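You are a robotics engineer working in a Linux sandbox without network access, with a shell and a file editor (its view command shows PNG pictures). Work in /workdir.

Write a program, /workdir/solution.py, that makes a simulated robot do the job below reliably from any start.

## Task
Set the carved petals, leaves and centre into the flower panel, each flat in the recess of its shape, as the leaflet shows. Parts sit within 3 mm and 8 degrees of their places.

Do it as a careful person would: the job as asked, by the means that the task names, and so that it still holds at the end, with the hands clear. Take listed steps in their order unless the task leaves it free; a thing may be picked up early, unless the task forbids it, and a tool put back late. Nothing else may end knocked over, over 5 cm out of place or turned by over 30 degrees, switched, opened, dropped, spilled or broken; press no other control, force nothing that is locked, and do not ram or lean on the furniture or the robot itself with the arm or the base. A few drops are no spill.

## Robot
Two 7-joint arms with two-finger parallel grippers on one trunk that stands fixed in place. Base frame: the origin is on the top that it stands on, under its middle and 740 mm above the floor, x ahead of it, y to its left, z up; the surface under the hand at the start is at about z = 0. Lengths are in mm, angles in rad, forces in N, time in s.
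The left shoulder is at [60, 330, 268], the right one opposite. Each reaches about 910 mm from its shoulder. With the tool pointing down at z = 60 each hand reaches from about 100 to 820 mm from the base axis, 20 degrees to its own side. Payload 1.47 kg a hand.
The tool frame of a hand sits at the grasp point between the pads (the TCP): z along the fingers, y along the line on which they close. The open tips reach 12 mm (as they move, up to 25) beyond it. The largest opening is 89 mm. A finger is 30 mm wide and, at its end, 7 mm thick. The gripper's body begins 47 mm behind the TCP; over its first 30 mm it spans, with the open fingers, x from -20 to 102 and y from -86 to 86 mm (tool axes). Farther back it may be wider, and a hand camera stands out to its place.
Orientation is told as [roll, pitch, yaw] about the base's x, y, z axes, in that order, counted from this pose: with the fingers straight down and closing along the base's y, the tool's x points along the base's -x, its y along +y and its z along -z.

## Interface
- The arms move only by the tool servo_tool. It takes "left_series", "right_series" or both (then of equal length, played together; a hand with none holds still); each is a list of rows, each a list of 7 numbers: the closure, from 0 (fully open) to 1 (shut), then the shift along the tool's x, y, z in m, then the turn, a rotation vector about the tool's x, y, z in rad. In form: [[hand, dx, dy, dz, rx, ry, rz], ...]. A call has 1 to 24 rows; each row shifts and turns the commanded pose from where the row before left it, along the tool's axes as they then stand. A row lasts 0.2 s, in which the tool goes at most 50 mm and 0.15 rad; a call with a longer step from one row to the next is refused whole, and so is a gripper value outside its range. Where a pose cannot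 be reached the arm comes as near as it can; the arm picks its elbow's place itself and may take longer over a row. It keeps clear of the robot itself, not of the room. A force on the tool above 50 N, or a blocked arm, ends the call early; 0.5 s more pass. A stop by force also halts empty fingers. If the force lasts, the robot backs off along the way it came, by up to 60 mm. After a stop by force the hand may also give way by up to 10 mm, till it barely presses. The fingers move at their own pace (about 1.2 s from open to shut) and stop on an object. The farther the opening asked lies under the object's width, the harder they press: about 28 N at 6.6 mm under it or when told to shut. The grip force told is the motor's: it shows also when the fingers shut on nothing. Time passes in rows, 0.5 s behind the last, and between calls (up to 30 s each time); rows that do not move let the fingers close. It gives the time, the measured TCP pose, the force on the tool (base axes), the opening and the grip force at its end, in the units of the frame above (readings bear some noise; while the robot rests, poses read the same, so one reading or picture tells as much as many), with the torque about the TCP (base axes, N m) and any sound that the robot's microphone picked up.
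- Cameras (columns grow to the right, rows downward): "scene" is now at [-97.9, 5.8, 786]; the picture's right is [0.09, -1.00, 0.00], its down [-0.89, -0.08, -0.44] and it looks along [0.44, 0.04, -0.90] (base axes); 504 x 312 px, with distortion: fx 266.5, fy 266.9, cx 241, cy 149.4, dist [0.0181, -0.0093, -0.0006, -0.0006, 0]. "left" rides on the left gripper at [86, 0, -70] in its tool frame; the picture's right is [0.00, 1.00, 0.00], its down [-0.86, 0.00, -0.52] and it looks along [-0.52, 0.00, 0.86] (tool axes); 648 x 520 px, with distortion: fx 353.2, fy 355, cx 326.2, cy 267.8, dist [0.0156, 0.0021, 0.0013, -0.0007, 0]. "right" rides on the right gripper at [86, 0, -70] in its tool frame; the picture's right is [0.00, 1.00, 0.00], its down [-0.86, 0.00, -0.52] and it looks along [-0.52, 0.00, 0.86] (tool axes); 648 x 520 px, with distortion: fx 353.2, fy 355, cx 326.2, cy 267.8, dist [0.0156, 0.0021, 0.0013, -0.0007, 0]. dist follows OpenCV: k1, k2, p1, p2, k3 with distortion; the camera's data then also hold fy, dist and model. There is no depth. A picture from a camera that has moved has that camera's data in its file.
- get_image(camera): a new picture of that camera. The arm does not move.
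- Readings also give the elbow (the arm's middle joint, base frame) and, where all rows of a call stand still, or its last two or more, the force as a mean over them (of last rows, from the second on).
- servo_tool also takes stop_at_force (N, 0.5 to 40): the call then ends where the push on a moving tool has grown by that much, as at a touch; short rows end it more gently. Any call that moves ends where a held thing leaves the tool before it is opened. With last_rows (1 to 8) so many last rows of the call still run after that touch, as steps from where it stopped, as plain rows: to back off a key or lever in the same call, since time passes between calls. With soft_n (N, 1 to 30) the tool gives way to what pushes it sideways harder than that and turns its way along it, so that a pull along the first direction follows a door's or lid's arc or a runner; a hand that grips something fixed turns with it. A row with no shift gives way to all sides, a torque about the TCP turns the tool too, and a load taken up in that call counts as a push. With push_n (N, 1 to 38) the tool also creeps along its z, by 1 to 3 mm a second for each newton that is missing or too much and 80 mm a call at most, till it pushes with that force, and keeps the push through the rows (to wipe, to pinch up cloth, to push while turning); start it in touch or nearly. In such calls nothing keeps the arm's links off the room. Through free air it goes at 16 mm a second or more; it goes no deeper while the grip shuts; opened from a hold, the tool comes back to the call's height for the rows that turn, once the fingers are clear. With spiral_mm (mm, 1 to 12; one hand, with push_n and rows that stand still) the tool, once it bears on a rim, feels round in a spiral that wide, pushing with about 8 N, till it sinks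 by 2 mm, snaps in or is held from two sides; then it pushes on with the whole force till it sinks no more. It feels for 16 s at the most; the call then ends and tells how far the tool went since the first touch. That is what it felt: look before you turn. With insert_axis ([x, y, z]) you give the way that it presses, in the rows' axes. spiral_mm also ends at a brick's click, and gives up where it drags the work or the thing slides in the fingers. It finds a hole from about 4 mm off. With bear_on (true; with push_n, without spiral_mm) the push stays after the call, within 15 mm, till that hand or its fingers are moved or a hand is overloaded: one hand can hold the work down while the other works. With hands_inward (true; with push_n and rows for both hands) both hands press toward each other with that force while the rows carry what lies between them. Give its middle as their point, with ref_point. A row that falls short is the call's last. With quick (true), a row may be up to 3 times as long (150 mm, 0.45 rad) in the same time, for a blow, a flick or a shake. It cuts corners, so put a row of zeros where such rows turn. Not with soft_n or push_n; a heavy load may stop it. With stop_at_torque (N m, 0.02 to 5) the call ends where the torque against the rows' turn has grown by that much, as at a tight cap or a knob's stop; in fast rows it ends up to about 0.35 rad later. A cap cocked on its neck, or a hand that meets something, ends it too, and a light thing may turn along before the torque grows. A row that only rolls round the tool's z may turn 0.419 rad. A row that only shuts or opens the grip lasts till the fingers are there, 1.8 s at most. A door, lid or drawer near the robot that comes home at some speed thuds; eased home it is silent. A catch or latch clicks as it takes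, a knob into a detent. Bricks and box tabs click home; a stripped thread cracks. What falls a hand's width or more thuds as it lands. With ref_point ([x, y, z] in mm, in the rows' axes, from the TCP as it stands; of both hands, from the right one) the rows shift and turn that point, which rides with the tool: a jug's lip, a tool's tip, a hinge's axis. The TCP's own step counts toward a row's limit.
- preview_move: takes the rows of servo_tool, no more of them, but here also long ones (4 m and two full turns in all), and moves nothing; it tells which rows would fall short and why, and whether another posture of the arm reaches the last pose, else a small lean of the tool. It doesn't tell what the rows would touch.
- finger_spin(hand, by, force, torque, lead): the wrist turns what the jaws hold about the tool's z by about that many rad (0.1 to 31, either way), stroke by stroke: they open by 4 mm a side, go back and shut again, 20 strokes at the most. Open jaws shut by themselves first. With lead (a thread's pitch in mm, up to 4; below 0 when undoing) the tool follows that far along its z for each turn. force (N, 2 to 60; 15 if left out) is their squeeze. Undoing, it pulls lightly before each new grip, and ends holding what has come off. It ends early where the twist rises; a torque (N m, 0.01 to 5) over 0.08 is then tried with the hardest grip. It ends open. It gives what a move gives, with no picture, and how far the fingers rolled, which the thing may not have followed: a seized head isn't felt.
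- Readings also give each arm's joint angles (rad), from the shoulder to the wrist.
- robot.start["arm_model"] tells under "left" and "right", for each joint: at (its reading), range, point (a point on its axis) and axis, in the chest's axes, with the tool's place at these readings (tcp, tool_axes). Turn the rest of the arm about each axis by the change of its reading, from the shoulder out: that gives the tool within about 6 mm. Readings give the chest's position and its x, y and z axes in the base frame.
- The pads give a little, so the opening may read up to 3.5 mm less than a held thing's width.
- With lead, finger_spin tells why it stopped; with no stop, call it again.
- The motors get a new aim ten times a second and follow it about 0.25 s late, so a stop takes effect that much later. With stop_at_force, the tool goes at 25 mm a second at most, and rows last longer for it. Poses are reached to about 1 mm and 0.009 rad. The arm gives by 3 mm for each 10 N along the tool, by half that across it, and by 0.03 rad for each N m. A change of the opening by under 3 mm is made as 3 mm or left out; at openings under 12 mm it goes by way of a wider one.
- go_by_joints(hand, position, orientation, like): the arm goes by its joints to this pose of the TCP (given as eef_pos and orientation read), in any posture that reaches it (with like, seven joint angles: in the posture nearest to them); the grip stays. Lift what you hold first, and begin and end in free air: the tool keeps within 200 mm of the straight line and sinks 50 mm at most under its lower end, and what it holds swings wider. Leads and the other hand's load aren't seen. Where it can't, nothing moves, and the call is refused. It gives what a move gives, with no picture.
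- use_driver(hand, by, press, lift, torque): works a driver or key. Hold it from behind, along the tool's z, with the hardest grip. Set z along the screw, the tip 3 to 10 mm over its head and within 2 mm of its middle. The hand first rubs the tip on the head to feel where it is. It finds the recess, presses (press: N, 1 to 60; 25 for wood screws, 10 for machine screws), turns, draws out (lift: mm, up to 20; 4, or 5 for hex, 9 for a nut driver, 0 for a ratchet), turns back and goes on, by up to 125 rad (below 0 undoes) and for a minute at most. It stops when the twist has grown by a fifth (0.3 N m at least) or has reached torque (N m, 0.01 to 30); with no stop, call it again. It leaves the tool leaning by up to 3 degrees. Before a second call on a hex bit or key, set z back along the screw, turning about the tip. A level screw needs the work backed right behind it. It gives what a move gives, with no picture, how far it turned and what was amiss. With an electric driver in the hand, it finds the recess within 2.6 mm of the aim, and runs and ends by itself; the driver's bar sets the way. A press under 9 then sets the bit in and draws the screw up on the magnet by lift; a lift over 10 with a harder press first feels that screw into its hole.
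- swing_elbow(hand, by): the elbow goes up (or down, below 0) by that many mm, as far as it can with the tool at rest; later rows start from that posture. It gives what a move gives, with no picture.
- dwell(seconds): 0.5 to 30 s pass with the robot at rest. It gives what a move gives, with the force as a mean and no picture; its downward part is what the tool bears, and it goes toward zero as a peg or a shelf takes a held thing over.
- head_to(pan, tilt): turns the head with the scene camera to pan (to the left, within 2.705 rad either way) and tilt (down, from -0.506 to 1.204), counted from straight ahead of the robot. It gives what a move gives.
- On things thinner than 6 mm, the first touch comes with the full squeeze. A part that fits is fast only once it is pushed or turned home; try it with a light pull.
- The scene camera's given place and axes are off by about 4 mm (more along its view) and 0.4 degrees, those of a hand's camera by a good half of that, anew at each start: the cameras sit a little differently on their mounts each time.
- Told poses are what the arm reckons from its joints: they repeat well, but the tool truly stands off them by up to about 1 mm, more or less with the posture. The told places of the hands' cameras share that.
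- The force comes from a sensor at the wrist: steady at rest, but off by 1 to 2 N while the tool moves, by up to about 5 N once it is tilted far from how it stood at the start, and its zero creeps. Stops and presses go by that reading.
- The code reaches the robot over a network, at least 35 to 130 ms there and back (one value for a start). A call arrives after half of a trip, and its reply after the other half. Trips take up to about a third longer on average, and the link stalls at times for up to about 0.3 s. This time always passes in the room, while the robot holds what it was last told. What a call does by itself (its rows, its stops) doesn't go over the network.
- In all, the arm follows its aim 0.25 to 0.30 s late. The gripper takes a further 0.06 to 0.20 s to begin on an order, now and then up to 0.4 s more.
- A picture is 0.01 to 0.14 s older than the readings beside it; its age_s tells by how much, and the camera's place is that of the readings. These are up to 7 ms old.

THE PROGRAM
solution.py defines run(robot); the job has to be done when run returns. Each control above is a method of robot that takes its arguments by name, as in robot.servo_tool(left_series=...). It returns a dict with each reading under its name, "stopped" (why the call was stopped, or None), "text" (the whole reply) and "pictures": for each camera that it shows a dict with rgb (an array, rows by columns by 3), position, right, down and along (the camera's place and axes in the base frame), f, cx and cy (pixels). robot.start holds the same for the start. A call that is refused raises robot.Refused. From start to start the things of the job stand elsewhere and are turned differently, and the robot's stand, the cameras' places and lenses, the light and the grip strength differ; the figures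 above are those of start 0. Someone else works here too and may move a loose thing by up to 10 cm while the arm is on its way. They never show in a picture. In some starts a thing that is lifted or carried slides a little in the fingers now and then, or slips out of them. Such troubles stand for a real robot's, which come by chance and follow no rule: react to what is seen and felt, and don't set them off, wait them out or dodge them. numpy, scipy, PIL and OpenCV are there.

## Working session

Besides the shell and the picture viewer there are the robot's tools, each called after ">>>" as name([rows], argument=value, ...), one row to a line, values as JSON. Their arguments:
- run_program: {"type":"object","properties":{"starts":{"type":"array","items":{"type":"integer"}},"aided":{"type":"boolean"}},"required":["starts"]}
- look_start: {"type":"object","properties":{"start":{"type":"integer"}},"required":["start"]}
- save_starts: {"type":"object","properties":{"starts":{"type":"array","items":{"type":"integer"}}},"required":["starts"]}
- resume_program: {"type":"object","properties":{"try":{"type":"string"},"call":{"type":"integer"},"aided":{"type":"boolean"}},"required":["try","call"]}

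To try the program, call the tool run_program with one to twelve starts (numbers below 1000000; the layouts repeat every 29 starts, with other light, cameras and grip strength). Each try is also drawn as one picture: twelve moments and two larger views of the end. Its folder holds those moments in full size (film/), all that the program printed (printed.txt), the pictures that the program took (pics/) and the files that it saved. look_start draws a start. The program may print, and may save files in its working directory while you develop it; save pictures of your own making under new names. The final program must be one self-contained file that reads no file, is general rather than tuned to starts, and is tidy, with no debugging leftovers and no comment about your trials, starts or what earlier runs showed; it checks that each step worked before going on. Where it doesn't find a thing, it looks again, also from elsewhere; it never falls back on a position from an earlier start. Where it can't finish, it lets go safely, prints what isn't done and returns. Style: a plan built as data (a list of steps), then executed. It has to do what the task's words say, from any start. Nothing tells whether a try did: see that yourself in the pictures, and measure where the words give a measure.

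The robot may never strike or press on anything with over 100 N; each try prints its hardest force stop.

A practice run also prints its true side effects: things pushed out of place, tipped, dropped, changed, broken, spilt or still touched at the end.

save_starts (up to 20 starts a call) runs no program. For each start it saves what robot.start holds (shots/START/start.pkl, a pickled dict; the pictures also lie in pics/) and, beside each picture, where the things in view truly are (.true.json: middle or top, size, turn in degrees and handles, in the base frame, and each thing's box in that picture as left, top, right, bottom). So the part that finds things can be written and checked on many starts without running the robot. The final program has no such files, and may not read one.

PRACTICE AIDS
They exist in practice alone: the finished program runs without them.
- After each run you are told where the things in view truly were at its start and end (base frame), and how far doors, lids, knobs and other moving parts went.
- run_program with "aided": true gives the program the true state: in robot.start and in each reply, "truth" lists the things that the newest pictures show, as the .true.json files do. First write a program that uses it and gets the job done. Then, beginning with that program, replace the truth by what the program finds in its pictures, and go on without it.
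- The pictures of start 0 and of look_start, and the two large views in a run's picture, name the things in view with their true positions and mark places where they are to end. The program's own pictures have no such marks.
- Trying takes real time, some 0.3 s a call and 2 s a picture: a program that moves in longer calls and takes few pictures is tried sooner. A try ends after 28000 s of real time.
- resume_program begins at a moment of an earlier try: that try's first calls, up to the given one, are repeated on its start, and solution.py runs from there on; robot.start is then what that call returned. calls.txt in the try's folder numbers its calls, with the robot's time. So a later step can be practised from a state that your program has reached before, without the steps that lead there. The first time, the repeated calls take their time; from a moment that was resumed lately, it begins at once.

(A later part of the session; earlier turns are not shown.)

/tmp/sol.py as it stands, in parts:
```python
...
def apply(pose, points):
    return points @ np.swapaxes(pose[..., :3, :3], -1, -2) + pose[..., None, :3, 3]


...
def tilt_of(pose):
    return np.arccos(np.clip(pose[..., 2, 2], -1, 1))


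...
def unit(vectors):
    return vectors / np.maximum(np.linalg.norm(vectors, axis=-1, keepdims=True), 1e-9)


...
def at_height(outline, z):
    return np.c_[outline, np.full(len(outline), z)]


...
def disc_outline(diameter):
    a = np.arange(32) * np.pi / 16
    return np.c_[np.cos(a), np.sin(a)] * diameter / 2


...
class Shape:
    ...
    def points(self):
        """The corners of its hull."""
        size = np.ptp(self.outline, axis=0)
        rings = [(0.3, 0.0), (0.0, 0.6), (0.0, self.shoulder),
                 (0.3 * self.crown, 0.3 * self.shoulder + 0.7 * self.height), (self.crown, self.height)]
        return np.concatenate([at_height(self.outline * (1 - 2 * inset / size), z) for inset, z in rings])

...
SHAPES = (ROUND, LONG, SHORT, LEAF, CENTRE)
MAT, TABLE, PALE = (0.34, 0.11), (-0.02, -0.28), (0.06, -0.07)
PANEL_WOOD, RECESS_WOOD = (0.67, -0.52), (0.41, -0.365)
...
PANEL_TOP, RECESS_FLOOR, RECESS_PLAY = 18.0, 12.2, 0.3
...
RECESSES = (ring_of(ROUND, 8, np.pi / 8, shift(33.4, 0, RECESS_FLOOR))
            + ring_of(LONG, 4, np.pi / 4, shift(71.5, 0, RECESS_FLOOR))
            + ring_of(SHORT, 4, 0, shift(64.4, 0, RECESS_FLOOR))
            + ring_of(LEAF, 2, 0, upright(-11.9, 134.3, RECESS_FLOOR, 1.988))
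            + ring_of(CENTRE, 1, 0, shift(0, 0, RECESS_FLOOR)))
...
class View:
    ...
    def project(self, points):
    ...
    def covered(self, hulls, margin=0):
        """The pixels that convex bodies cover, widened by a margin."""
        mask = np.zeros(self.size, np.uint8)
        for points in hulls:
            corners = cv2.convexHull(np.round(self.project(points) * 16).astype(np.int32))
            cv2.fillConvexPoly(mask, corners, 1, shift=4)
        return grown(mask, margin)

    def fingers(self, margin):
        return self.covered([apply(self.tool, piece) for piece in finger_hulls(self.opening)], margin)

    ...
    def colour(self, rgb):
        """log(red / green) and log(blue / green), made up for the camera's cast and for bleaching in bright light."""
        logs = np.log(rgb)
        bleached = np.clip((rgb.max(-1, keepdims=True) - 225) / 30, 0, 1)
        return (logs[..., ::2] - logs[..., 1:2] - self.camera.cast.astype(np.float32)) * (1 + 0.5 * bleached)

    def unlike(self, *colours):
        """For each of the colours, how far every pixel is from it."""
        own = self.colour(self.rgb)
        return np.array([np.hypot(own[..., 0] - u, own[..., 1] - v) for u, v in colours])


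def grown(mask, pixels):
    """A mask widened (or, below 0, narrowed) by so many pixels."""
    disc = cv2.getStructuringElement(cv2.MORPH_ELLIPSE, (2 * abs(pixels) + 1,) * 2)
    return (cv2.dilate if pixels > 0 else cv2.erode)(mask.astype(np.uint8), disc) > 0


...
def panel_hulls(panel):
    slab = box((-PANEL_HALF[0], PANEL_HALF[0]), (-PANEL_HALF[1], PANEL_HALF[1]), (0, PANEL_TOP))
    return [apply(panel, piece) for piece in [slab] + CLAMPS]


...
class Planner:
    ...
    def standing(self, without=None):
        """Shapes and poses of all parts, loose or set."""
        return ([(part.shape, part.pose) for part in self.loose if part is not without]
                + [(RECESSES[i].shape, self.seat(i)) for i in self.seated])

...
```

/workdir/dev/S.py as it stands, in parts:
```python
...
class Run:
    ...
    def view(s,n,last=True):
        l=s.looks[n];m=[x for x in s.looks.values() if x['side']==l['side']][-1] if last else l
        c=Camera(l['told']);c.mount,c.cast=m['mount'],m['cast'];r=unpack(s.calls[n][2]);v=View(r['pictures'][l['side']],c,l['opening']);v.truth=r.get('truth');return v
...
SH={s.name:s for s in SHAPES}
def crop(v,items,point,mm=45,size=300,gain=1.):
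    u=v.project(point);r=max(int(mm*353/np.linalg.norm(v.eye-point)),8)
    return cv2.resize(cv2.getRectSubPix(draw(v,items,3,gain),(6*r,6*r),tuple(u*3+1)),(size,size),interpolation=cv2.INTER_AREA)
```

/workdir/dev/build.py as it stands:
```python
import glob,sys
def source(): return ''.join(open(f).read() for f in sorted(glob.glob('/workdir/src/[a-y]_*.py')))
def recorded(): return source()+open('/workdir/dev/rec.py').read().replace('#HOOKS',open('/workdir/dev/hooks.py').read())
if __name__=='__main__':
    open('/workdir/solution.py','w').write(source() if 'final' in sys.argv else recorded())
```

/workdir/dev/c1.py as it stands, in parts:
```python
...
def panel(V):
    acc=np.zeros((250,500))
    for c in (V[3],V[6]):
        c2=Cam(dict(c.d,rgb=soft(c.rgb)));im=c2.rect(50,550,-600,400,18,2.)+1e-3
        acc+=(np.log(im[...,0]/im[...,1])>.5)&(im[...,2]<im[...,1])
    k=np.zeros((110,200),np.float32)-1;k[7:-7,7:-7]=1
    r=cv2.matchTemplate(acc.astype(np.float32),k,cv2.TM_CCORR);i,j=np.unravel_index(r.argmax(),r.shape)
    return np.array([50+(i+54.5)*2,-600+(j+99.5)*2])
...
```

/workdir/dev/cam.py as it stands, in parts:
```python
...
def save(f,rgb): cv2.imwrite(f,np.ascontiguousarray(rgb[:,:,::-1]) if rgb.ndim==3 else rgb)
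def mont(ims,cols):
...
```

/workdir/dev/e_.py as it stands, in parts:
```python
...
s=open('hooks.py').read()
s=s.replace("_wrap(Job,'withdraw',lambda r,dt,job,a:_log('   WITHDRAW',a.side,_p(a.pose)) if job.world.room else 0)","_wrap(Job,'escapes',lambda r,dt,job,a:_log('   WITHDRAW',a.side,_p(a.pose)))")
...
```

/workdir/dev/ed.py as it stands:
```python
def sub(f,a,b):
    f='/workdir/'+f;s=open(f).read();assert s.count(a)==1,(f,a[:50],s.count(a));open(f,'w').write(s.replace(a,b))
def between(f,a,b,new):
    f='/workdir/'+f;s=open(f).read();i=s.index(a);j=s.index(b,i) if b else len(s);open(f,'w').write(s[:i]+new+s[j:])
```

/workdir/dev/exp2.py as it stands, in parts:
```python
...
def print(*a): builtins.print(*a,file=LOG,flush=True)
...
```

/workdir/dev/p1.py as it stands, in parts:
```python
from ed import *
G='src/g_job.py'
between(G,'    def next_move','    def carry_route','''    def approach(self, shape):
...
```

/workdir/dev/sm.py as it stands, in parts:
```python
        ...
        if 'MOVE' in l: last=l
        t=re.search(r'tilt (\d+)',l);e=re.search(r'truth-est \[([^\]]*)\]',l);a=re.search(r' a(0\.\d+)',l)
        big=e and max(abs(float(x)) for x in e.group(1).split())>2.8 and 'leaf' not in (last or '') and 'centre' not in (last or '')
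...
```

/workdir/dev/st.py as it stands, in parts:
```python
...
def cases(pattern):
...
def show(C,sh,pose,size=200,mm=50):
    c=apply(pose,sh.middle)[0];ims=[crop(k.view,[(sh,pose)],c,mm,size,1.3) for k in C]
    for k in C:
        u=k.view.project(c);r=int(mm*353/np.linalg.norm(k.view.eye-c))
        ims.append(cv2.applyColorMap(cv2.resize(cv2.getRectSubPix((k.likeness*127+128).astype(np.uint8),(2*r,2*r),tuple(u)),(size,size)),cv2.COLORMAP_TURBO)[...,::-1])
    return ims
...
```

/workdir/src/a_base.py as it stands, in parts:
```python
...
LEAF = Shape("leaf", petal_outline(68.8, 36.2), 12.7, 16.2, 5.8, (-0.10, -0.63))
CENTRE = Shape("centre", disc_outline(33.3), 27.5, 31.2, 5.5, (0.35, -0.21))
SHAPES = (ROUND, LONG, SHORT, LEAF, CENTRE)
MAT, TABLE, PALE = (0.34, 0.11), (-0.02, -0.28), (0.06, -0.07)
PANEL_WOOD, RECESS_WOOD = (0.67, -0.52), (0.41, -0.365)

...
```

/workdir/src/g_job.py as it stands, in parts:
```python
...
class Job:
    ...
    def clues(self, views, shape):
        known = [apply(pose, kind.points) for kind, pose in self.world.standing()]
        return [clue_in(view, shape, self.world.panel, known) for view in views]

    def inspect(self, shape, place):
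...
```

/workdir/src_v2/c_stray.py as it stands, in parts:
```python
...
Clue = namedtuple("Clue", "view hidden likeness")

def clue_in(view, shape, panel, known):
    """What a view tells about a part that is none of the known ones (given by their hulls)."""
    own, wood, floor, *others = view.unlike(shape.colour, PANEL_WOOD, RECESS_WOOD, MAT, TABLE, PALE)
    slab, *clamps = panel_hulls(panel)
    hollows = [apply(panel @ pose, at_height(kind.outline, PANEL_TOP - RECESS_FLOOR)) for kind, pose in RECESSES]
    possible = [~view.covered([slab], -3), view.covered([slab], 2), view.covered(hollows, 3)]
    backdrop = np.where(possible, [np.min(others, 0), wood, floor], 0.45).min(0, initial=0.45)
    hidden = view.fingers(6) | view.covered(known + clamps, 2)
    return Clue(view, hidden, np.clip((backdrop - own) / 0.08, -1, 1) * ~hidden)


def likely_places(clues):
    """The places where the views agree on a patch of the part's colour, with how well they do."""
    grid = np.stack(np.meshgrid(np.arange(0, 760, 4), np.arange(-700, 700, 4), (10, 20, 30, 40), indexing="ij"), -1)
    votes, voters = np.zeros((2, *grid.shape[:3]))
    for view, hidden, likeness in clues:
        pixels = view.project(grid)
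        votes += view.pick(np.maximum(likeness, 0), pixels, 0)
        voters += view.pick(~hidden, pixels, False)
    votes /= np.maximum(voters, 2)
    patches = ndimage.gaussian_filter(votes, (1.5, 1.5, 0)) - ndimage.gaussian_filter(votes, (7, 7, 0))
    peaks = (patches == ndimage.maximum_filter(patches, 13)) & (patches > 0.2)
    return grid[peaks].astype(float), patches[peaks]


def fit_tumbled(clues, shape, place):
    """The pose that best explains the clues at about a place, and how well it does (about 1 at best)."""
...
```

```bash
cd /workdir/dev; f(){ sed -E 's/truth-est//; s/ petal//; s/\.[0-9]([] )])/\1/g; s/ +/ /g; s/ twist.*//' | grep -v "in attempt\|SEARCH done\|in carry_out\|in deliver\|in insert\|PREVIEW\|panel fit" | cut -c1-130; }; for s in 71 76; do echo == $s; L=../runs/031_start$s/log.txt; n=$(grep -n DROP $L | tail -1 | cut -d: -f1); tail -n +$((n-1)) $L | f | head -14; done; echo == 73;  L=../runs/031_start73/log.txt; n=$(grep -n DROP $L | tail -1 | cut -d: -f1); tail -n +$((n-3)) $L | f | head -20; echo == 72;  L=../runs/031_start72/log.txt; n=$(grep -n DROP $L | tail -1 | cut -d: -f1); tail -n +$((n-1)) $L | f | head -50
```

```text
== 71
 hold a0.95 [-0 0 0 | 0 -0 -0] w 32 
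 DROP (308 -67 83 y-14 t53)
 STRAY 3 [324. -60. 30.] (324 -41 47 y63 t143) q 0.00 
 STRAY 3 [324. -60. 30.] (322 -40 42 y-151 t88) q 0.00 
 STRAY 3 [324. -60. 30.] (332 -68 33 y158 t56) q 0.00 
 #1401 TROUBLE in search no centre is to be seen within reach
 NO MOVE centre (0s) []
 STRAY 3 [576. 132. 40.] (573 109 49 y-45 t57) q 0.45 
 STRAY 3 [564. 76. 40.] (571 74 42 y-1 t54) q 0.38 
 STRAY 3 [ 248. -692. 20.] (277 -688 21 y-88 t99) q 0.51 
 #1504 TROUBLE in search no centre is to be seen within reach
 NO MOVE centre (0s) []
 STRAY 2 [116. 592. 10.] (125 607 8 y172 t92) q 0.34 
 STRAY 3 [544. -40. 20.] (558 -10 15 y-140 t69) q 0.39 
== 76
 hold a1.00 [-1 -1 0 | 0 0 0] w 32 
 DROP (326 -161 44 y0 t0)
 STRAY 3 [ 332. -156. 40.] (321 -140 39 y-64 t62) q 0.00 
 STRAY 3 [ 332. -156. 40.] (322 -139 40 y-19 t57) q 0.00 
 STRAY 3 [ 332. -156. 40.] (326 -144 64 y39 t143) q 0.00 
 #1515 TROUBLE in search no centre is to be seen within reach
 NO MOVE centre (0s) []
 STRAY 3 [ 404. -608. 10.] (377 -636 43 y130 t64) q 0.39 [-69 490 -16] yaw 84 true 64
 #1607 TROUBLE in search no centre is to be seen within reach
 NO MOVE centre (0s) []
 STRAY 3 [568. 16. 40.] (564 -7 55 y-10 t88) q 0.43 
 #1663 t2775 ["right hand out of reach, approached as far as the arm can: row 5 (row 5: the arm would meet the robot's body; short
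 #1663 TROUBLE in search a pose was out of the right hand's reach
 NO MOVE centre (0s) []
== 73
#547 t953 MOVE right round (180 -443 0 y-109 t0) -> 7 w26 o44 lean [ 0. -35.]/-35
 seen a1.00 [-0 0 -0] yaw 2 tilt 0
 hold a1.00 [-1 1 -0 | -0 -0 -0] w 25 [ 0 -0 0] yaw 3 tilt 0
 DROP (313 -235 54 y-44 t0)
 STRAY 3 [ 244. -240. 30.] (234 -241 28 y-85 t89) q 0.74 [ 0 0 -0] yaw 1 true 90
#580 t1008 MOVE left round (234 -241 28 y-85 t89) -> (538 173 6 y-94 t31) w28 o46 lean [-0. -0.]/65
 STRAY 3 [532. 172. 10.] (530 174 0 y-108 t1) q 0.96 [ 0 0. -0] yaw -3 true 0
#614 t1072 MOVE right round (530 174 0 y-108 t0) -> 7 w26 o44 lean [ 0. -35.]/-35
 seen a1.00 [ 2 0 -0] yaw -2 tilt 0
 hold a0.99 [1 -0 0 | 0 -0 -1] w 25 [1. 0 0] yaw -1 tilt 0
 #627 t1105 stopped in row 2 (right hand): the held thing left the tool; the commanded pose is now the measured one ['the right to
 #627 TROUBLE in push_down a part slipped out of the right hand
 STRAY 3 [ 352. -164. 30.] (358 -164 17 y-43 t25) q 0.78 [ 0 1 -0] yaw -0 true 25
 NO MOVE round (5s) ['(358 -164 17 y-43 t25)']
 STRAY 3 [ 356. -168. 30.] (358 -164 17 y-44 t25) q 0.77 [ 0 1 -0] yaw -0 true 25
 NO MOVE round (4s) ['(358 -164 17 y-44 t25)']
 STRAY 3 [ 352. -164. 30.] (359 -164 17 y-42 t27) q 0.77 [ 0 1 -0] yaw -1 true 25
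 NO MOVE round (5s) ['(359 -164 17 y-42 t27)']
 STRAY 3 [ 356. -168. 30.] (358 -164 17 y-41 t24) q 0.79 [ 0 1 -0] yaw -2 true 25
 NO MOVE round (5s) ['(358 -164 17 y-41 t24)']
== 72
 hold a0.97 [0 -0 -0 | 0 -0 0] w 32 [-1. 2 0. ] yaw 0 tilt 0
 DROP (419 229 35 y109 t0)
 STRAY 3 [408. 220. 20.] (401 222 17 y145 t178) q 0.87 [-0 0 -1] yaw 0 true 180
#698 t1175 MOVE left long (401 222 17 y145 t178) -> (143 12 25 y-93 t94) w41 o59 lean [ -0. -20.]/65
 #701 TROUBLE in pick_up the fingers do not hold the long as they should
 STRAY 3 [408. 212. 20.] (403 218 17 y126 t177) q 0.89 [ 0 0 -1] yaw -0 true 180
#727 t1226 MOVE left long (188 234 0 y86 t0) -> 8 w32 o50 lean [ -0. -28.]/-28
 seen a0.98 [-0 -1 -0] yaw -0 tilt 0
 hold a0.95 [-0 0 -0 | -0 0 0] w 32 [-0 -2 0] yaw -0 tilt 0
 #739 t1246 ['the left tool went since the first touch: [0.2, 1.6, -5]']
 in t1248 [1 1 0 | 0 -1 0] SPIRAL
 press long h 1 [-0 -0 -0] yaw 1 tilt 0
#754 t1274 MOVE right long (437 198 0 y-127 t0) -> (136 12 0 y-67 t0) w32 o50 lean [0. 0.]/0
 seen a0.99 [ 1 -0 -0] yaw 0 tilt 0
#770 t1304 MOVE left long (403 218 17 y126 t177) -> (430 351 17 y-179 t89) w56 o74 lean [ 0. -28.]/65
 STRAY 3 [436. 360. 20.] (424 352 15 y180 t89) q 0.87 [ 0 -0 -0] yaw 0 true 90
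#801 t1355 MOVE left long (424 352 15 y180 t89) -> (370 291 15 y180 t89) w16 o34 lean [-0. 0.]/0
 STRAY 3 [380. 300. 20.] (370 291 15 y179 t89) q 0.84 [ 0 0 -0] yaw 0 true 90
#835 t1408 MOVE left long (370 291 15 y179 t89) -> (370 291 15 y179 t89) w16 o35 lean [-0. 0.]/0
 STRAY 3 [380. 300. 20.] (370 291 15 y179 t89) q 0.84 [ 0 -0 -0] yaw 0 true 90
#866 t1456 MOVE left long (370 291 15 y179 t89) -> (370 291 15 y179 t89) w16 o35 lean [-0. 0.]/0
 STRAY 3 [380. 300. 20.] (370 291 15 y179 t89) q 0.85 [ 0 -0 -0] yaw 0 true 90
#900 t1509 MOVE left long (370 291 15 y179 t89) -> (370 291 15 y179 t89) w16 o35 lean [ 0. -0.]/-0
 STRAY 3 [380. 300. 20.] (371 291 15 y-179 t89) q 0.88 [-0 0 -0] yaw -0 true 90
#931 t1558 MOVE left long (371 291 15 y-179 t89) -> (370 291 15 y-179 t89) w16 o35 lean [-0. 0.]/0
 STRAY 3 [380. 300. 20.] (370 290 15 y-179 t89) q 0.82 [ 0 0. -0] yaw -0 true 90
#965 t1612 MOVE left long (370 290 15 y-179 t89) -> (370 291 15 y-179 t89) w16 o34 lean [-0. -0.]/-0
 STRAY 3 [380. 300. 20.] (371 290 16 y179 t88) q 0.80 [-0. 0 -1] yaw 0 true 90
#996 t1658 MOVE left long (371 290 16 y179 t88) -> (370 291 15 y179 t88) w16 o35 lean [ 0. -0.]/-0
 STRAY 3 [380. 300. 20.] (370 292 15 y179 t89) q 0.85 [ 0 -0 -1. ] yaw 0 true 90
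#1030 t1712 MOVE left long (370 292 15 y179 t89) -> (370 291 15 y179 t89) w16 o34 lean [-0. 0.]/-0
 STRAY 3 [380. 300. 20.] (370 291 16 y179 t89) q 0.84 [ 0 -0 -1] yaw 0 true 90
#1061 t1759 MOVE left long (370 291 16 y179 t89) -> (370 291 15 y179 t89) w16 o35 lean [-0. -0.]/0
 STRAY 3 [380. 300. 20.] (370 290 16 y179 t89) q 0.82 [ 0. -0 -1] yaw 0 true 90
#1095 t1812 MOVE left long (370 290 16 y179 t89) -> (370 291 15 y179 t89) w16 o35 lean [ 0. -0.]/0
 STRAY 3 [380. 300. 20.] (371 290 16 y179 t88) q 0.78 [-0 -0. -1] yaw 0 true 90
#1126 t1861 MOVE left long (371 290 16 y179 t88) -> (370 291 15 y179 t88) w17 o35 lean [-0. 0.]/0
 STRAY 3 [380. 300. 20.] (371 291 15 y179 t88) q 0.79 [-0 -0. -1] yaw 0 true 90
#1160 t1915 MOVE left long (371 291 15 y179 t88) -> (370 291 15 y179 t88) w16 o35 lean [-0. -0.]/0
 STRAY 3 [380. 300. 20.] (371 291 15 y-180 t89) q 0.85 [ 0 0 -1. ] yaw -0 true 90
#1191 t1964 MOVE left long (371 291 15 y-180 t89) -> (370 291 15 y-180 t89) w16 o34 lean [0. 0.]/-0
 STRAY 3 [380. 300. 20.] (371 291 15 y-179 t89) q 0.84 [-0 -0 -0] yaw -0 true 90
#1225 t2017 MOVE left long (371 291 15 y-179 t89) -> (370 291 15 y-179 t89) w16 o35 lean [ 0. -0.]/-0
 STRAY 3 [380. 300. 20.] (371 291 15 y179 t89) q 0.83 [-0 -0 -1. ] yaw 0 true 90
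#1256 t2064 MOVE left long (371 291 15 y179 t89) -> (370 291 15 y179 t89) w16 o35 lean [-0. -0.]/-0
 STRAY 3 [380. 300. 20.] (371 291 16 y179 t89) q 0.81 [-0 -0 -1] yaw 0 true 90
#1290 t2119 MOVE left long (371 291 16 y179 t89) -> (370 291 15 y179 t89) w16 o35 lean [-0. 0.]/-0
 STRAY 3 [380. 300. 20.] (371 290 16 y-179 t89) q 0.84 [ 0 -0. -1] yaw -0 true 90
#1321 t2167 MOVE left long (371 290 16 y-179 t89) -> (370 291 15 y-179 t89) w16 o34 lean [0. 0.]/-0
 STRAY 3 [380. 300. 20.] (370 291 16 y179 t89) q 0.82 [ 0 -0 -1] yaw 0 true 90
```

```bash
cd /workdir/dev; export OMP_NUM_THREADS=1 OPENBLAS_NUM_THREADS=1; cat st2.py; cat > t_.py <<'E'
from S import *
rows=[]
for run,shape in (('031_start71','centre'),('031_start76','centre'),('031_start73','round petal')):
    R=Run(run);S_=[n for n in R.notes if n['kind']=='stray' and n['shape']==shape]
    n=[s for s in S_ if s['q']==0][0] if shape=='centre' else S_[-1]
    L=[k for k in R.looks if k<=n['n']][-3:]
    rows.append(np.hstack([crop(R.view(k),[],n['place'],60,330) for k in L]))
cv2.imwrite('o.png',np.vstack(rows)[...,::-1])
E
python t_.py; grep "press round" ../runs/031_start76/log.txt
```

```text
from st import *
ims=[]
for pat in sys.argv[1:]:
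  for i,(run,n,sh,C,t) in enumerate(cases(pat)):
    t0=time.time();pose,q=fit_tumbled(C,sh,n['place']);c=apply(pose,sh.middle)[0];tl=np.degrees(tilt_of(pose))
    bad=q<.7 or t is not None and (np.linalg.norm(c-t['centre'])>2.5 or abs(tl-t['tilt'])>8)
    print(run[3:],i,sh.name[:5],'z%.0f tilt %.0f q %.2f'%(c[2],tl,q),((t['centre']-c).round(1),t['tilt']) if t else '','%.0fs'%(time.time()-t0),'BAD' if bad else '')
    if bad and len(ims)<30: ims+=show(C,sh,pose,160,max(30,sh.points[:,0].max()*1.5))
if ims: save('o.png',mont(ims,6))
   press round petal h 0.1 truth-est [-1.1 -0.4 -0.5] yaw -0.5 tilt 0
   press round petal h -0.9 truth-est [-1.2 -0.3 -0.5] yaw -1.5 tilt 0
   press round petal h -0.2 truth-est [-1.1  0.  -0.5] yaw 0.5 tilt 0
   press round petal h -0.7 truth-est [-0.8 -0.3 -0.5] yaw 0.5 tilt 0
   press round petal h -0.9 truth-est [-1.2 -0.  -0.5] yaw 6.5 tilt 0
   press round petal h 0.1 truth-est [-0.7 -0.  -0.5] yaw -2.5 tilt 0
   press round petal h 0.1 truth-est [-0.8  0.  -0.5] yaw -1.5 tilt 0
   press round petal h 0.2 truth-est [-1.8 -0.4 -0.5] yaw 0.5 tilt 0
```

View /workdir/dev/o.png

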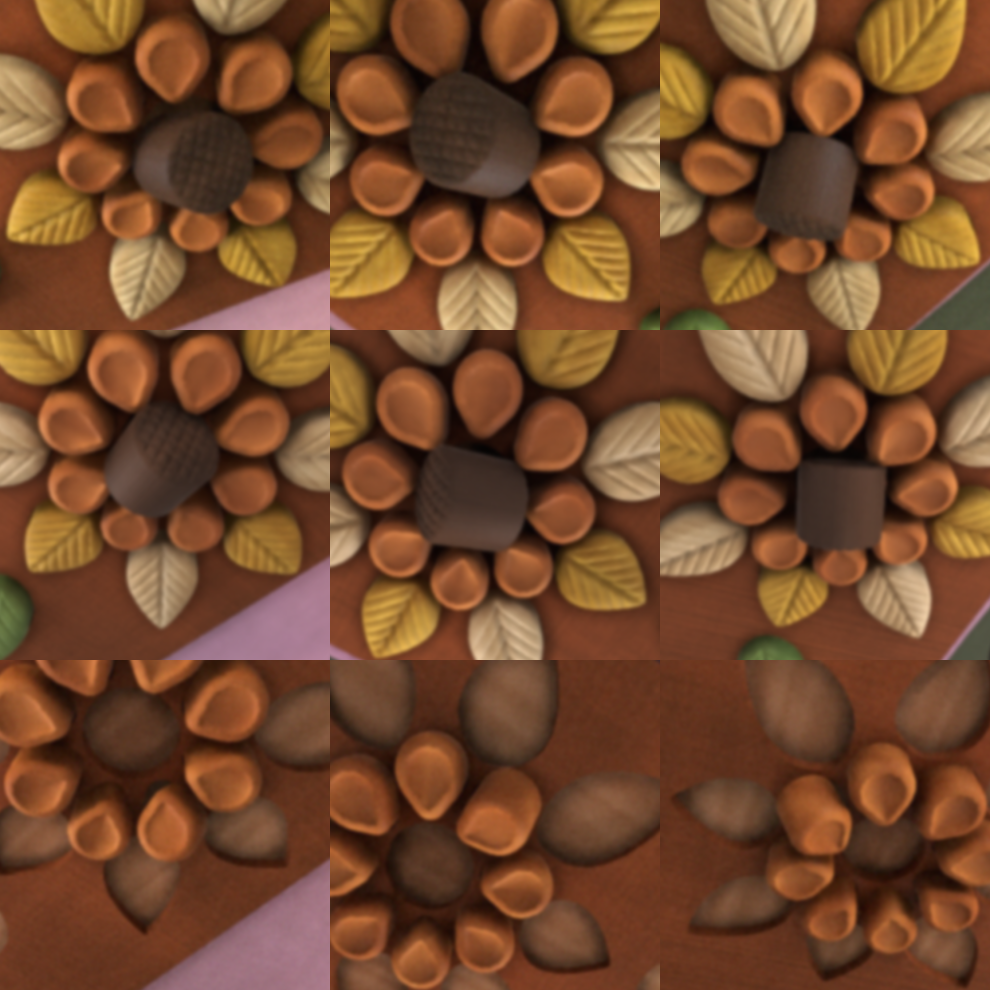

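```bash
cd /workdir/dev; export OMP_NUM_THREADS=1 OPENBLAS_NUM_THREADS=1; cat st.py; cat ../runs/0{2[3-7],31}*/log.txt | grep "press round" | sed -E 's/.*yaw (\S+) tilt (\S+)/\1 \2/' | python -c "
import sys,numpy as np
a=np.array([[float(x) for x in l.split()] for l in sys.stdin if len(l.split())==2]);print(len(a),np.histogram(abs(a[:,0]),np.arange(11))[0],np.bincount(a[:,1].astype(int)))"; cat ../runs/0{2[3-7],31}*/log.txt | grep "press [ls][oh]" | sed -E 's/.*yaw (\S+) tilt (\S+)/\1 \2/' | python -c "
import sys,numpy as np
a=np.array([[float(x) for x in l.split()] for l in sys.stdin if len(l.split())==2]);print(len(a),np.histogram(abs(a[:,0]),np.arange(11))[0],np.bincount(a[:,1].astype(int)))"
```

```text
from S import *
def cases(pattern):
    for d in sorted(glob.glob('/workdir/runs/'+pattern)):
        R=Run(d.split('/')[-1]);cl=None
        for n in R.notes:
            if n['kind']=='clues': cl=n
            if n['kind']=='stray':
                V=[R.view(k) for k in [k for k in R.looks if k<=n['n']][-n['count']:]];sh=SH[n['shape']]
                known=[apply(p,SH[s].points) for s,p in cl['loose']]+[apply(cl['panel']@RECESSES[i].pose,RECESSES[i].shape.points) for i in cl['seated']]
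                T=[t for v in V for t in v.truth or [] if NAME.get(t['name']) is sh and np.linalg.norm(t['centre']-n['place'])<30]
                yield d.split('/')[-1],n,sh,[clue_in(v,sh,cl['panel'],known) for v in V],(T[0] if T else None)
def show(C,sh,pose,size=200,mm=50):
    c=apply(pose,sh.middle)[0];ims=[crop(k.view,[(sh,pose)],c,mm,size,1.3) for k in C]
    for k in C:
        u=k.view.project(c);r=int(mm*353/np.linalg.norm(k.view.eye-c))
        ims.append(cv2.applyColorMap(cv2.resize(cv2.getRectSubPix((k.likeness*127+128).astype(np.uint8),(2*r,2*r),tuple(u)),(size,size)),cv2.COLORMAP_TURBO)[...,::-1])
    return ims
if __name__=='__main__':
    ims=[]
    for i,(run,n,sh,C,t) in enumerate(cases(sys.argv[1])):
        if str(i) in sys.argv[2:]: ims+=show(C,sh,n['pose'])
    save('o.png',mont(ims,6))
371 [202 102  34  19   7   6   1   0   0   0] [370   0   0   0   0   0   0   0   0   0   0   0   0   0   0   0   0   0
   0   0   0   0   0   0   0   0   0   0   0   0   0   0   0   0   0   0
   0   0   0   0   0   0   0   0   0   0   0   0   0   0   0   0   0   0
   0   0   0   0   0   0   0   0   0   0   0   0   0   0   0   0   0   0
   0   0   0   0   0   0   0   0   0   0   0   0   0   0   0   0   0   0
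   0   0   0   0   0   0   0   0   0   0   0   0   0   0   0   0   0   0
   0   0   0   0   0   0   0   0   0   0   0   0   0   0   0   0   0   0
   0   0   0   0   0   0   0   0   0   0   0   0   0   0   0   0   0   0
   0   0   0   0   0   0   0   0   0   0   0   0   0   0   0   0   0   0
   0   0   0   0   0   0   0   0   0   0   0   0   0   0   0   0   0   0
   1]
331 [241  82   4   4   0   0   0   0   0   0] [331]
```

```bash
cd /workdir/dev; export OMP_NUM_THREADS=1 OPENBLAS_NUM_THREADS=1; cat > e_.py <<'E'
from ed import *
between('src/c_stray.py','def clue_in(','def likely_places','''def clue_in(view, shape, panel, known):
    """What a view tells about a part that is none of the known ones (given by their shapes and poses)."""
    slab, *clamps = panel_hulls(panel)
    hollows = [apply(panel @ pose, at_height(kind.outline, PANEL_TOP - RECESS_FLOOR)) for kind, pose in RECESSES]
    taken = {kind: view.covered([apply(pose, kind.points) for other, pose in known if other is kind], 2) for kind in SHAPES}
    hidden = view.fingers(6) | view.covered(clamps, 2) | taken.pop(shape)
    doubtful, beside = np.any(list(taken.values()), 0), ~view.covered([slab], -3)
    # The colours of all else, and where each may show.
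    places = {MAT: beside, TABLE: beside, PALE: beside, PANEL_WOOD: view.covered([slab], 2),
              RECESS_WOOD: view.covered(hollows, 3) & ~grown(doubtful, -3),
              **{kind.colour: mask for kind, mask in taken.items()}}
    own, *others = view.unlike(shape.colour, *places)
    likeness = np.clip((np.where(list(places.values()), others, 0.45).min(0, initial=0.45) - own) / 0.08, -1, 1)
    # A known part may be hiding it, except where it shows in front of that part.
    hidden |= doubtful & ~grown(grown(likeness > 0.5, -3), 7)
    return Clue(view, hidden, likeness * ~hidden)


''')
sub('src/g_job.py','''        known = [apply(pose, kind.points) for kind, pose in self.world.standing()]
        return [clue_in(view, shape, self.world.panel, known) for view in views]
''','''        return [clue_in(view, shape, self.world.panel, self.world.standing()) for view in views]
''')
sub('dev/st.py',"known=[apply(p,SH[s].points) for s,p in cl['loose']]+[apply(cl['panel']@RECESSES[i].pose,RECESSES[i].shape.points) for i in cl['seated']]","known=[(SH[s],p) for s,p in cl['loose']]+[(RECESSES[i].shape,cl['panel']@RECESSES[i].pose) for i in cl['seated']]")
E
python e_.py; cat > st3.py <<'E'
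from st import *
# refit the recorded strays that lie near set parts
ims=[]
for pat in sys.argv[2:]:
  last=None
  for i,(run,n,sh,C,t) in enumerate(cases(pat)):
    R_=Run(run) if last is None or last[0]!=run else last[1];last=(run,R_);panel=[x for x in R_.notes if x['kind']=='survey'][0]['panel']
    if np.linalg.norm(n['place'][:2]-panel[:2,3])>150: continue
    P_,_=likely_places(C);d=np.linalg.norm(P_-n['place'],axis=1)
    if d.min(initial=99)>40: print(run[3:],i,'no place');continue
    pose,q=fit_tumbled(C,sh,P_[d.argmin()]);c=apply(pose,sh.middle)[0];tl=np.degrees(tilt_of(pose))
    bad=q<.7 or t is not None and (np.linalg.norm(c-t['centre'])>2.5 or abs(tl-t['tilt'])>8)
    print(run[9:],i,sh.name[:5],'z%.0f tilt %.0f q %.2f was %.2f'%(c[2],tl,q,n['q']),((t['centre']-c).round(0),t['tilt']) if t else '','BAD' if bad else '',flush=True)
    if (bad or n['q']<.6) and len(ims)<36: ims+=show(C,sh,pose,160,max(35,sh.points[:,0].max()*1.5))
if ims: save(sys.argv[1],mont(ims,6))
E
(python st3.py o.png 031_start71 031_start74 031_start72 > /tmp/a.txt 2>&1 &  python st3.py o2.png 031_start76 031_start75 > /tmp/b.txt 2>&1; wait); cat /tmp/a.txt /tmp/b.txt | sed 's/array//'
```

```text
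71 0 round z30 tilt 89 q 0.80 was 0.79 (([ 1., -0., -0.]), 90) 
71 4 round z22 tilt 177 q 0.92 was 0.92 (([-0.,  0., -0.]), 180) 
71 7 round z29 tilt 4 q 0.74 was 0.74 (([ 0.,  1., -1.]), 0) 
71 9 round z24 tilt 172 q 0.79 was 0.79 (([0., 1., 0.]), 168) 
71 12 long  z26 tilt 1 q 0.97 was 0.97 (([-1.,  0., -0.]), 0) 
71 17 short z26 tilt 3 q 0.93 was 0.93 (([-0.,  1., -0.]), 0) 
71 19 short z26 tilt 2 q 0.90 was 0.90 (([ 0., -0.,  0.]), 0) 
71 22 centr z34 tilt 38 q 0.79 was 0.00  
71 23 centr z33 tilt 142 q 0.71 was 0.00  
71 24 centr z34 tilt 38 q 0.76 was 0.00  
71 31 centr z43 tilt 84 q 0.42 was 0.00  BAD
74 0 round z25 tilt 89 q 0.73 was 0.59 (([-1.,  1.,  0.]), 90) 
74 7 round z29 tilt 2 q 0.80 was 0.80 (([-1.,  1., -1.]), 0) 
74 10 long  z26 tilt 15 q 0.89 was 0.89 (([-1.,  1., -1.]), 14) 
74 15 short z8 tilt 2 q 0.84 was 0.84 (([-1.,  1., -0.]), 0) 
74 16 leaf z27 tilt 1 q 0.96 was 0.97  
72 4 round z12 tilt 90 q 0.88 was 0.88 (([ 0.,  0., -2.]), 90) 
72 6 round z31 tilt 90 q 0.68 was 0.68 (([-0., -0., -3.]), 90) BAD
76 0 round z25 tilt 88 q 0.82 was 0.82 (([-1.,  1.,  0.]), 90) 
76 7 round z29 tilt 2 q 0.88 was 0.88 (([-1., -0., -1.]), 0) 
76 12 long  z26 tilt 164 q 0.96 was 0.93 (([-0.,  1., -1.]), 164) 
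76 19 short z22 tilt 172 q 1.05 was 1.03 (([-1.,  0.,  0.]), 172) 
76 22 leaf z32 tilt 22 q 0.97 was 0.96 (([-1.,  0.,  0.]), 22) 
76 25 centr z48 tilt 62 q 0.49 was 0.00  BAD
76 26 centr z52 tilt 54 q 0.50 was 0.00  BAD
76 27 centr z49 tilt 62 q 0.51 was 0.00  BAD
76 36 centr z39 tilt 72 q 0.54 was 0.00  BAD
75 2 round z26 tilt 128 q 0.88 was 0.88 (([ 1.,  0., -0.]), 127) 
75 5 round z24 tilt 93 q 0.83 was 0.83 (([ 1., -0.,  0.]), 90) 
75 12 long  z27 tilt 1 q 0.90 was 0.90 (([ 1.,  0., -1.]), 0) 
75 15 short z26 tilt 18 q 0.93 was 0.93 (([ 2.,  1., -1.]), 17) 
75 18 leaf z27 tilt 179 q 1.05 was 1.05  
```

View /workdir/dev/o2.png

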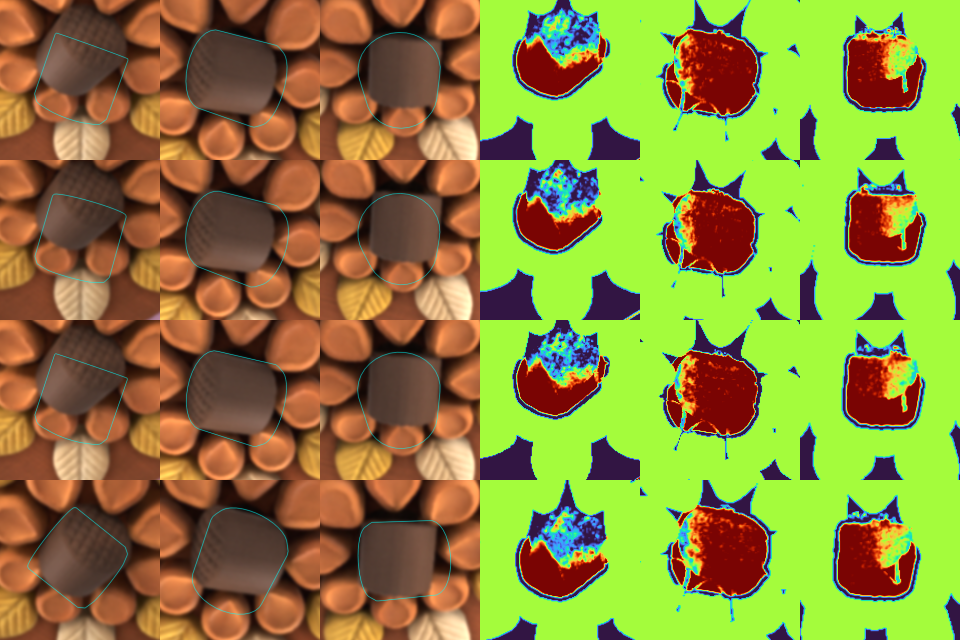

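View /workdir/dev/o.png

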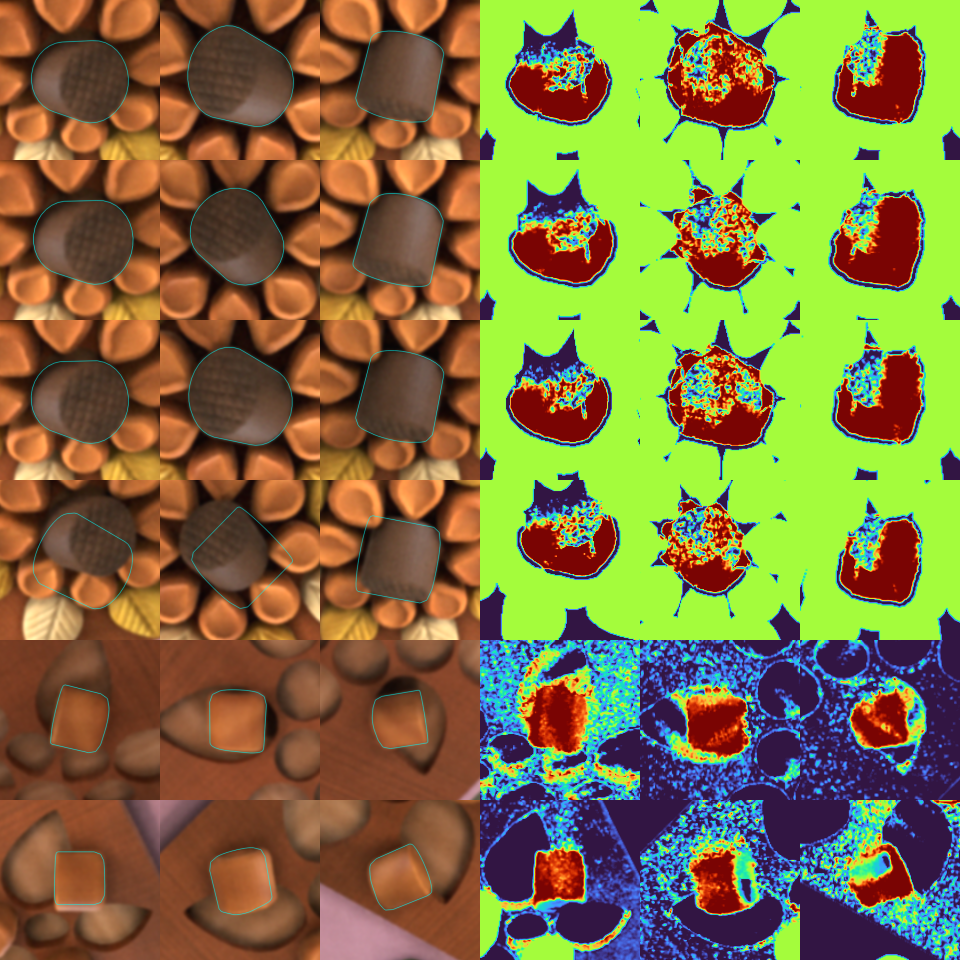

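```bash
cd /workdir/dev; export OMP_NUM_THREADS=1 OPENBLAS_NUM_THREADS=1; cat > t_.py <<'E'
from S import *
def col(v,pts):
    u=np.round(v.project(pts)).astype(int);ok=(u[:,0]>=0)&(u[:,0]<648)&(u[:,1]>=0)&(u[:,1]<520);u=u[ok]
    if ok.mean()<.99 or v.fingers(6)[u[:,1],u[:,0]].any(): return None
    rgb=v.rgb[u[:,1],u[:,0]];return np.r_[np.median(v.colour(rgb),0),np.median(rgb[:,1])]
disc=np.concatenate([disc_outline(d) for d in (4,8,12,16)])
for d in sorted(glob.glob('/workdir/runs/027*')+glob.glob('/workdir/runs/031_start7[45]')):
    R=Run(d.split('/')[-1]);D=[n for n in R.notes if n['kind']=='done'];panel=D[0]['panel'];E=[];F=[];G=[]
    n8=[n['n'] for n in D if len(n['seated'])>=8][0];n18=[n['n'] for n in D if len(n['seated'])==18][-1]
    for k in R.looks:
        if k<60 or n8<=k<=n18 or k>D[-1]['n']:
            v=R.view(k);r=unit(v.eye-panel[:3,3])
            c=col(v,apply(panel,at_height(disc,43.4 if k>n18 else 12.2)))
            if c is not None and (r[2]>.9 or k>n18): (G if k<60 else E if k<=n18 else F).append(c)
    print(d[-7:],'bare',np.median(G,0),'ringed',len(E),np.median(E,0) if E else '','centre top',np.median(F,0))
E
python t_.py
```

```text
start61 bare [  0.43  -0.39 101.28] ringed 4 [ 0.43 -0.38 76.55] centre top [ 0.36 -0.24 49.06]
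start66 bare [ 0.43 -0.37 95.8 ] ringed 3 [ 0.46 -0.38 80.38] centre top [ 0.36 -0.24 49.06]
start67 bare [ 0.43 -0.39 96.43] ringed 6 [ 0.47 -0.42 63.85] centre top [ 0.37 -0.25 55.83]
start68 bare [ 0.42 -0.38 91.87] ringed 5 [ 0.45 -0.39 69.77] centre top [ 0.35 -0.23 45.71]
start69 bare [  0.42  -0.39 112.16] ringed 5 [ 0.49 -0.42 65.33] centre top [ 0.38 -0.26 60.65]
start70 bare [ 0.42 -0.39 81.06] ringed 3 [ 0.46 -0.4  65.26] centre top [ 0.36 -0.24 40.94]
start74 bare [ 0.46 -0.41 82.56] ringed 8 [ 0.51 -0.45 60.46] centre top [ 0.38 -0.27 43.97]
start75 bare [ 0.44 -0.38 94.84] ringed 9 [ 0.48 -0.42 66.86] centre top [ 0.37 -0.24 54.16]
```

```bash
cd /workdir/dev; export OMP_NUM_THREADS=1 OPENBLAS_NUM_THREADS=1; cat > e_.py <<'E'
from ed import *
sub('src/a_base.py','(0.41, -0.365)','(0.44, -0.39)')
sub('src/a_base.py','5.5, (0.35, -0.21)','5.5, (0.36, -0.23)')
between('src/c_stray.py','    # A known part may be hiding it','def likely_places','''    # A known part may be hiding it, except where it shows in front of that part.
    doubtful &= ~grown(grown(likeness > 0.5, -3), 7)
    return Clue(view, hidden | doubtful, np.where(doubtful, -0.4, likeness) * ~hidden)


''')
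E
python e_.py; (python st3.py o.png 031_start71 031_start74 031_start72 031_start73 > /tmp/a.txt 2>&1 &  python st3.py o2.png 031_start76 031_start75 > /tmp/b.txt 2>&1; wait); cat /tmp/a.txt /tmp/b.txt | sed -E 's/array//; s/[][().]\B//g; s/ +/ /g'
```

```text
71 0 round z30 tilt 89 q 0.79 was 0.79 1, -0, -0, 90 
71 4 round z22 tilt 177 q 0.93 was 0.92 -0, 0, -0, 180 
71 7 round z29 tilt 4 q 0.75 was 0.74 0, 1, -1, 0 
71 9 round z24 tilt 178 q 0.72 was 0.79 [1, 1, 0, 168 BAD
71 12 long z26 tilt 1 q 0.97 was 0.97 -1, 0, -0, 0 
71 17 short z26 tilt 3 q 0.93 was 0.93 -0, 1, -0, 0 
71 19 short z26 tilt 2 q 0.90 was 0.90 0, -0, 0, 0 
71 22 centr z34 tilt 39 q 0.82 was 0.00 
71 23 centr z34 tilt 38 q 0.77 was 0.00 
71 24 centr z34 tilt 38 q 0.83 was 0.00 
71 31 centr z34 tilt 38 q 0.80 was 0.00 
74 0 round z25 tilt 16 q 0.56 was 0.59 1, 2, -0, 90 BAD
74 7 round z29 tilt 2 q 0.81 was 0.80 -1, 1, -1, 0 
74 10 long z26 tilt 15 q 0.89 was 0.89 -1, 1, -1, 14 
74 15 short z8 tilt 2 q 0.84 was 0.84 -1, 1, -0, 0 
74 16 leaf z27 tilt 1 q 0.96 was 0.97 
72 4 round z12 tilt 90 q 0.88 was 0.88 0, 0, -2, 90 
72 6 round z31 tilt 90 q 0.68 was 0.68 -0, -0, -3, 90 BAD
73 0 round z27 tilt 63 q 0.77 was 0.76 1, 1, -0, 63 
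73 2 round z29 tilt 2 q 0.78 was 0.78 1, 1, -1, 0 
73 3 round z9 tilt 1 q 0.84 was 0.84 [0, 1, 1, 0 
73 4 round z26 tilt 108 q 0.75 was 0.74 1, 0, -0, 108 
73 6 round z24 tilt 89 q 0.79 was 0.79 [0, 1, 0, 90 
73 9 round z28 tilt 89 q 0.74 was 0.74 0, 0, -0, 90 
73 11 round z27 tilt 25 q 0.78 was 0.78 1, 26, -5, 0 BAD
73 12 round z26 tilt 26 q 0.77 was 0.77 -17, -18, -4, 0 BAD
73 13 round z27 tilt 27 q 0.77 was 0.77 0, 26, -5, 0 BAD
73 14 round z27 tilt 24 q 0.80 was 0.79 -17, -17, -5, 0 BAD
73 15 round z26 tilt 27 q 0.78 was 0.78 0, 26, -4, 0 BAD
73 16 round z27 tilt 25 q 0.78 was 0.78 0, 26, -5, 0 BAD
76 0 round z25 tilt 88 q 0.83 was 0.82 -1, 1, 0, 90 
76 7 round z29 tilt 2 q 0.87 was 0.88 -1, -0, -1, 0 
76 12 long z26 tilt 165 q 0.97 was 0.93 -0, 1, -1, 164 
76 19 short z22 tilt 172 q 1.05 was 1.03 -1, 0, 0, 172 
76 22 leaf z32 tilt 22 q 0.97 was 0.96 -1, 0, 0, 22 
76 25 centr z33 tilt 64 q 0.85 was 0.00 
76 26 centr z35 tilt 66 q 0.55 was 0.00 BAD
76 27 centr z34 tilt 60 q 0.80 was 0.00 
76 36 centr z33 tilt 64 q 0.86 was 0.00 
75 2 round z26 tilt 128 q 0.89 was 0.88 1, 0, -0, 127 
75 5 round z24 tilt 93 q 0.84 was 0.83 1, -0, 0, 90 
75 12 long z27 tilt 1 q 0.91 was 0.90 1, 0, -1, 0 
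75 15 short z26 tilt 18 q 0.93 was 0.93 2, 1, -1, 17 
75 18 leaf z27 tilt 179 q 1.05 was 1.05 
```

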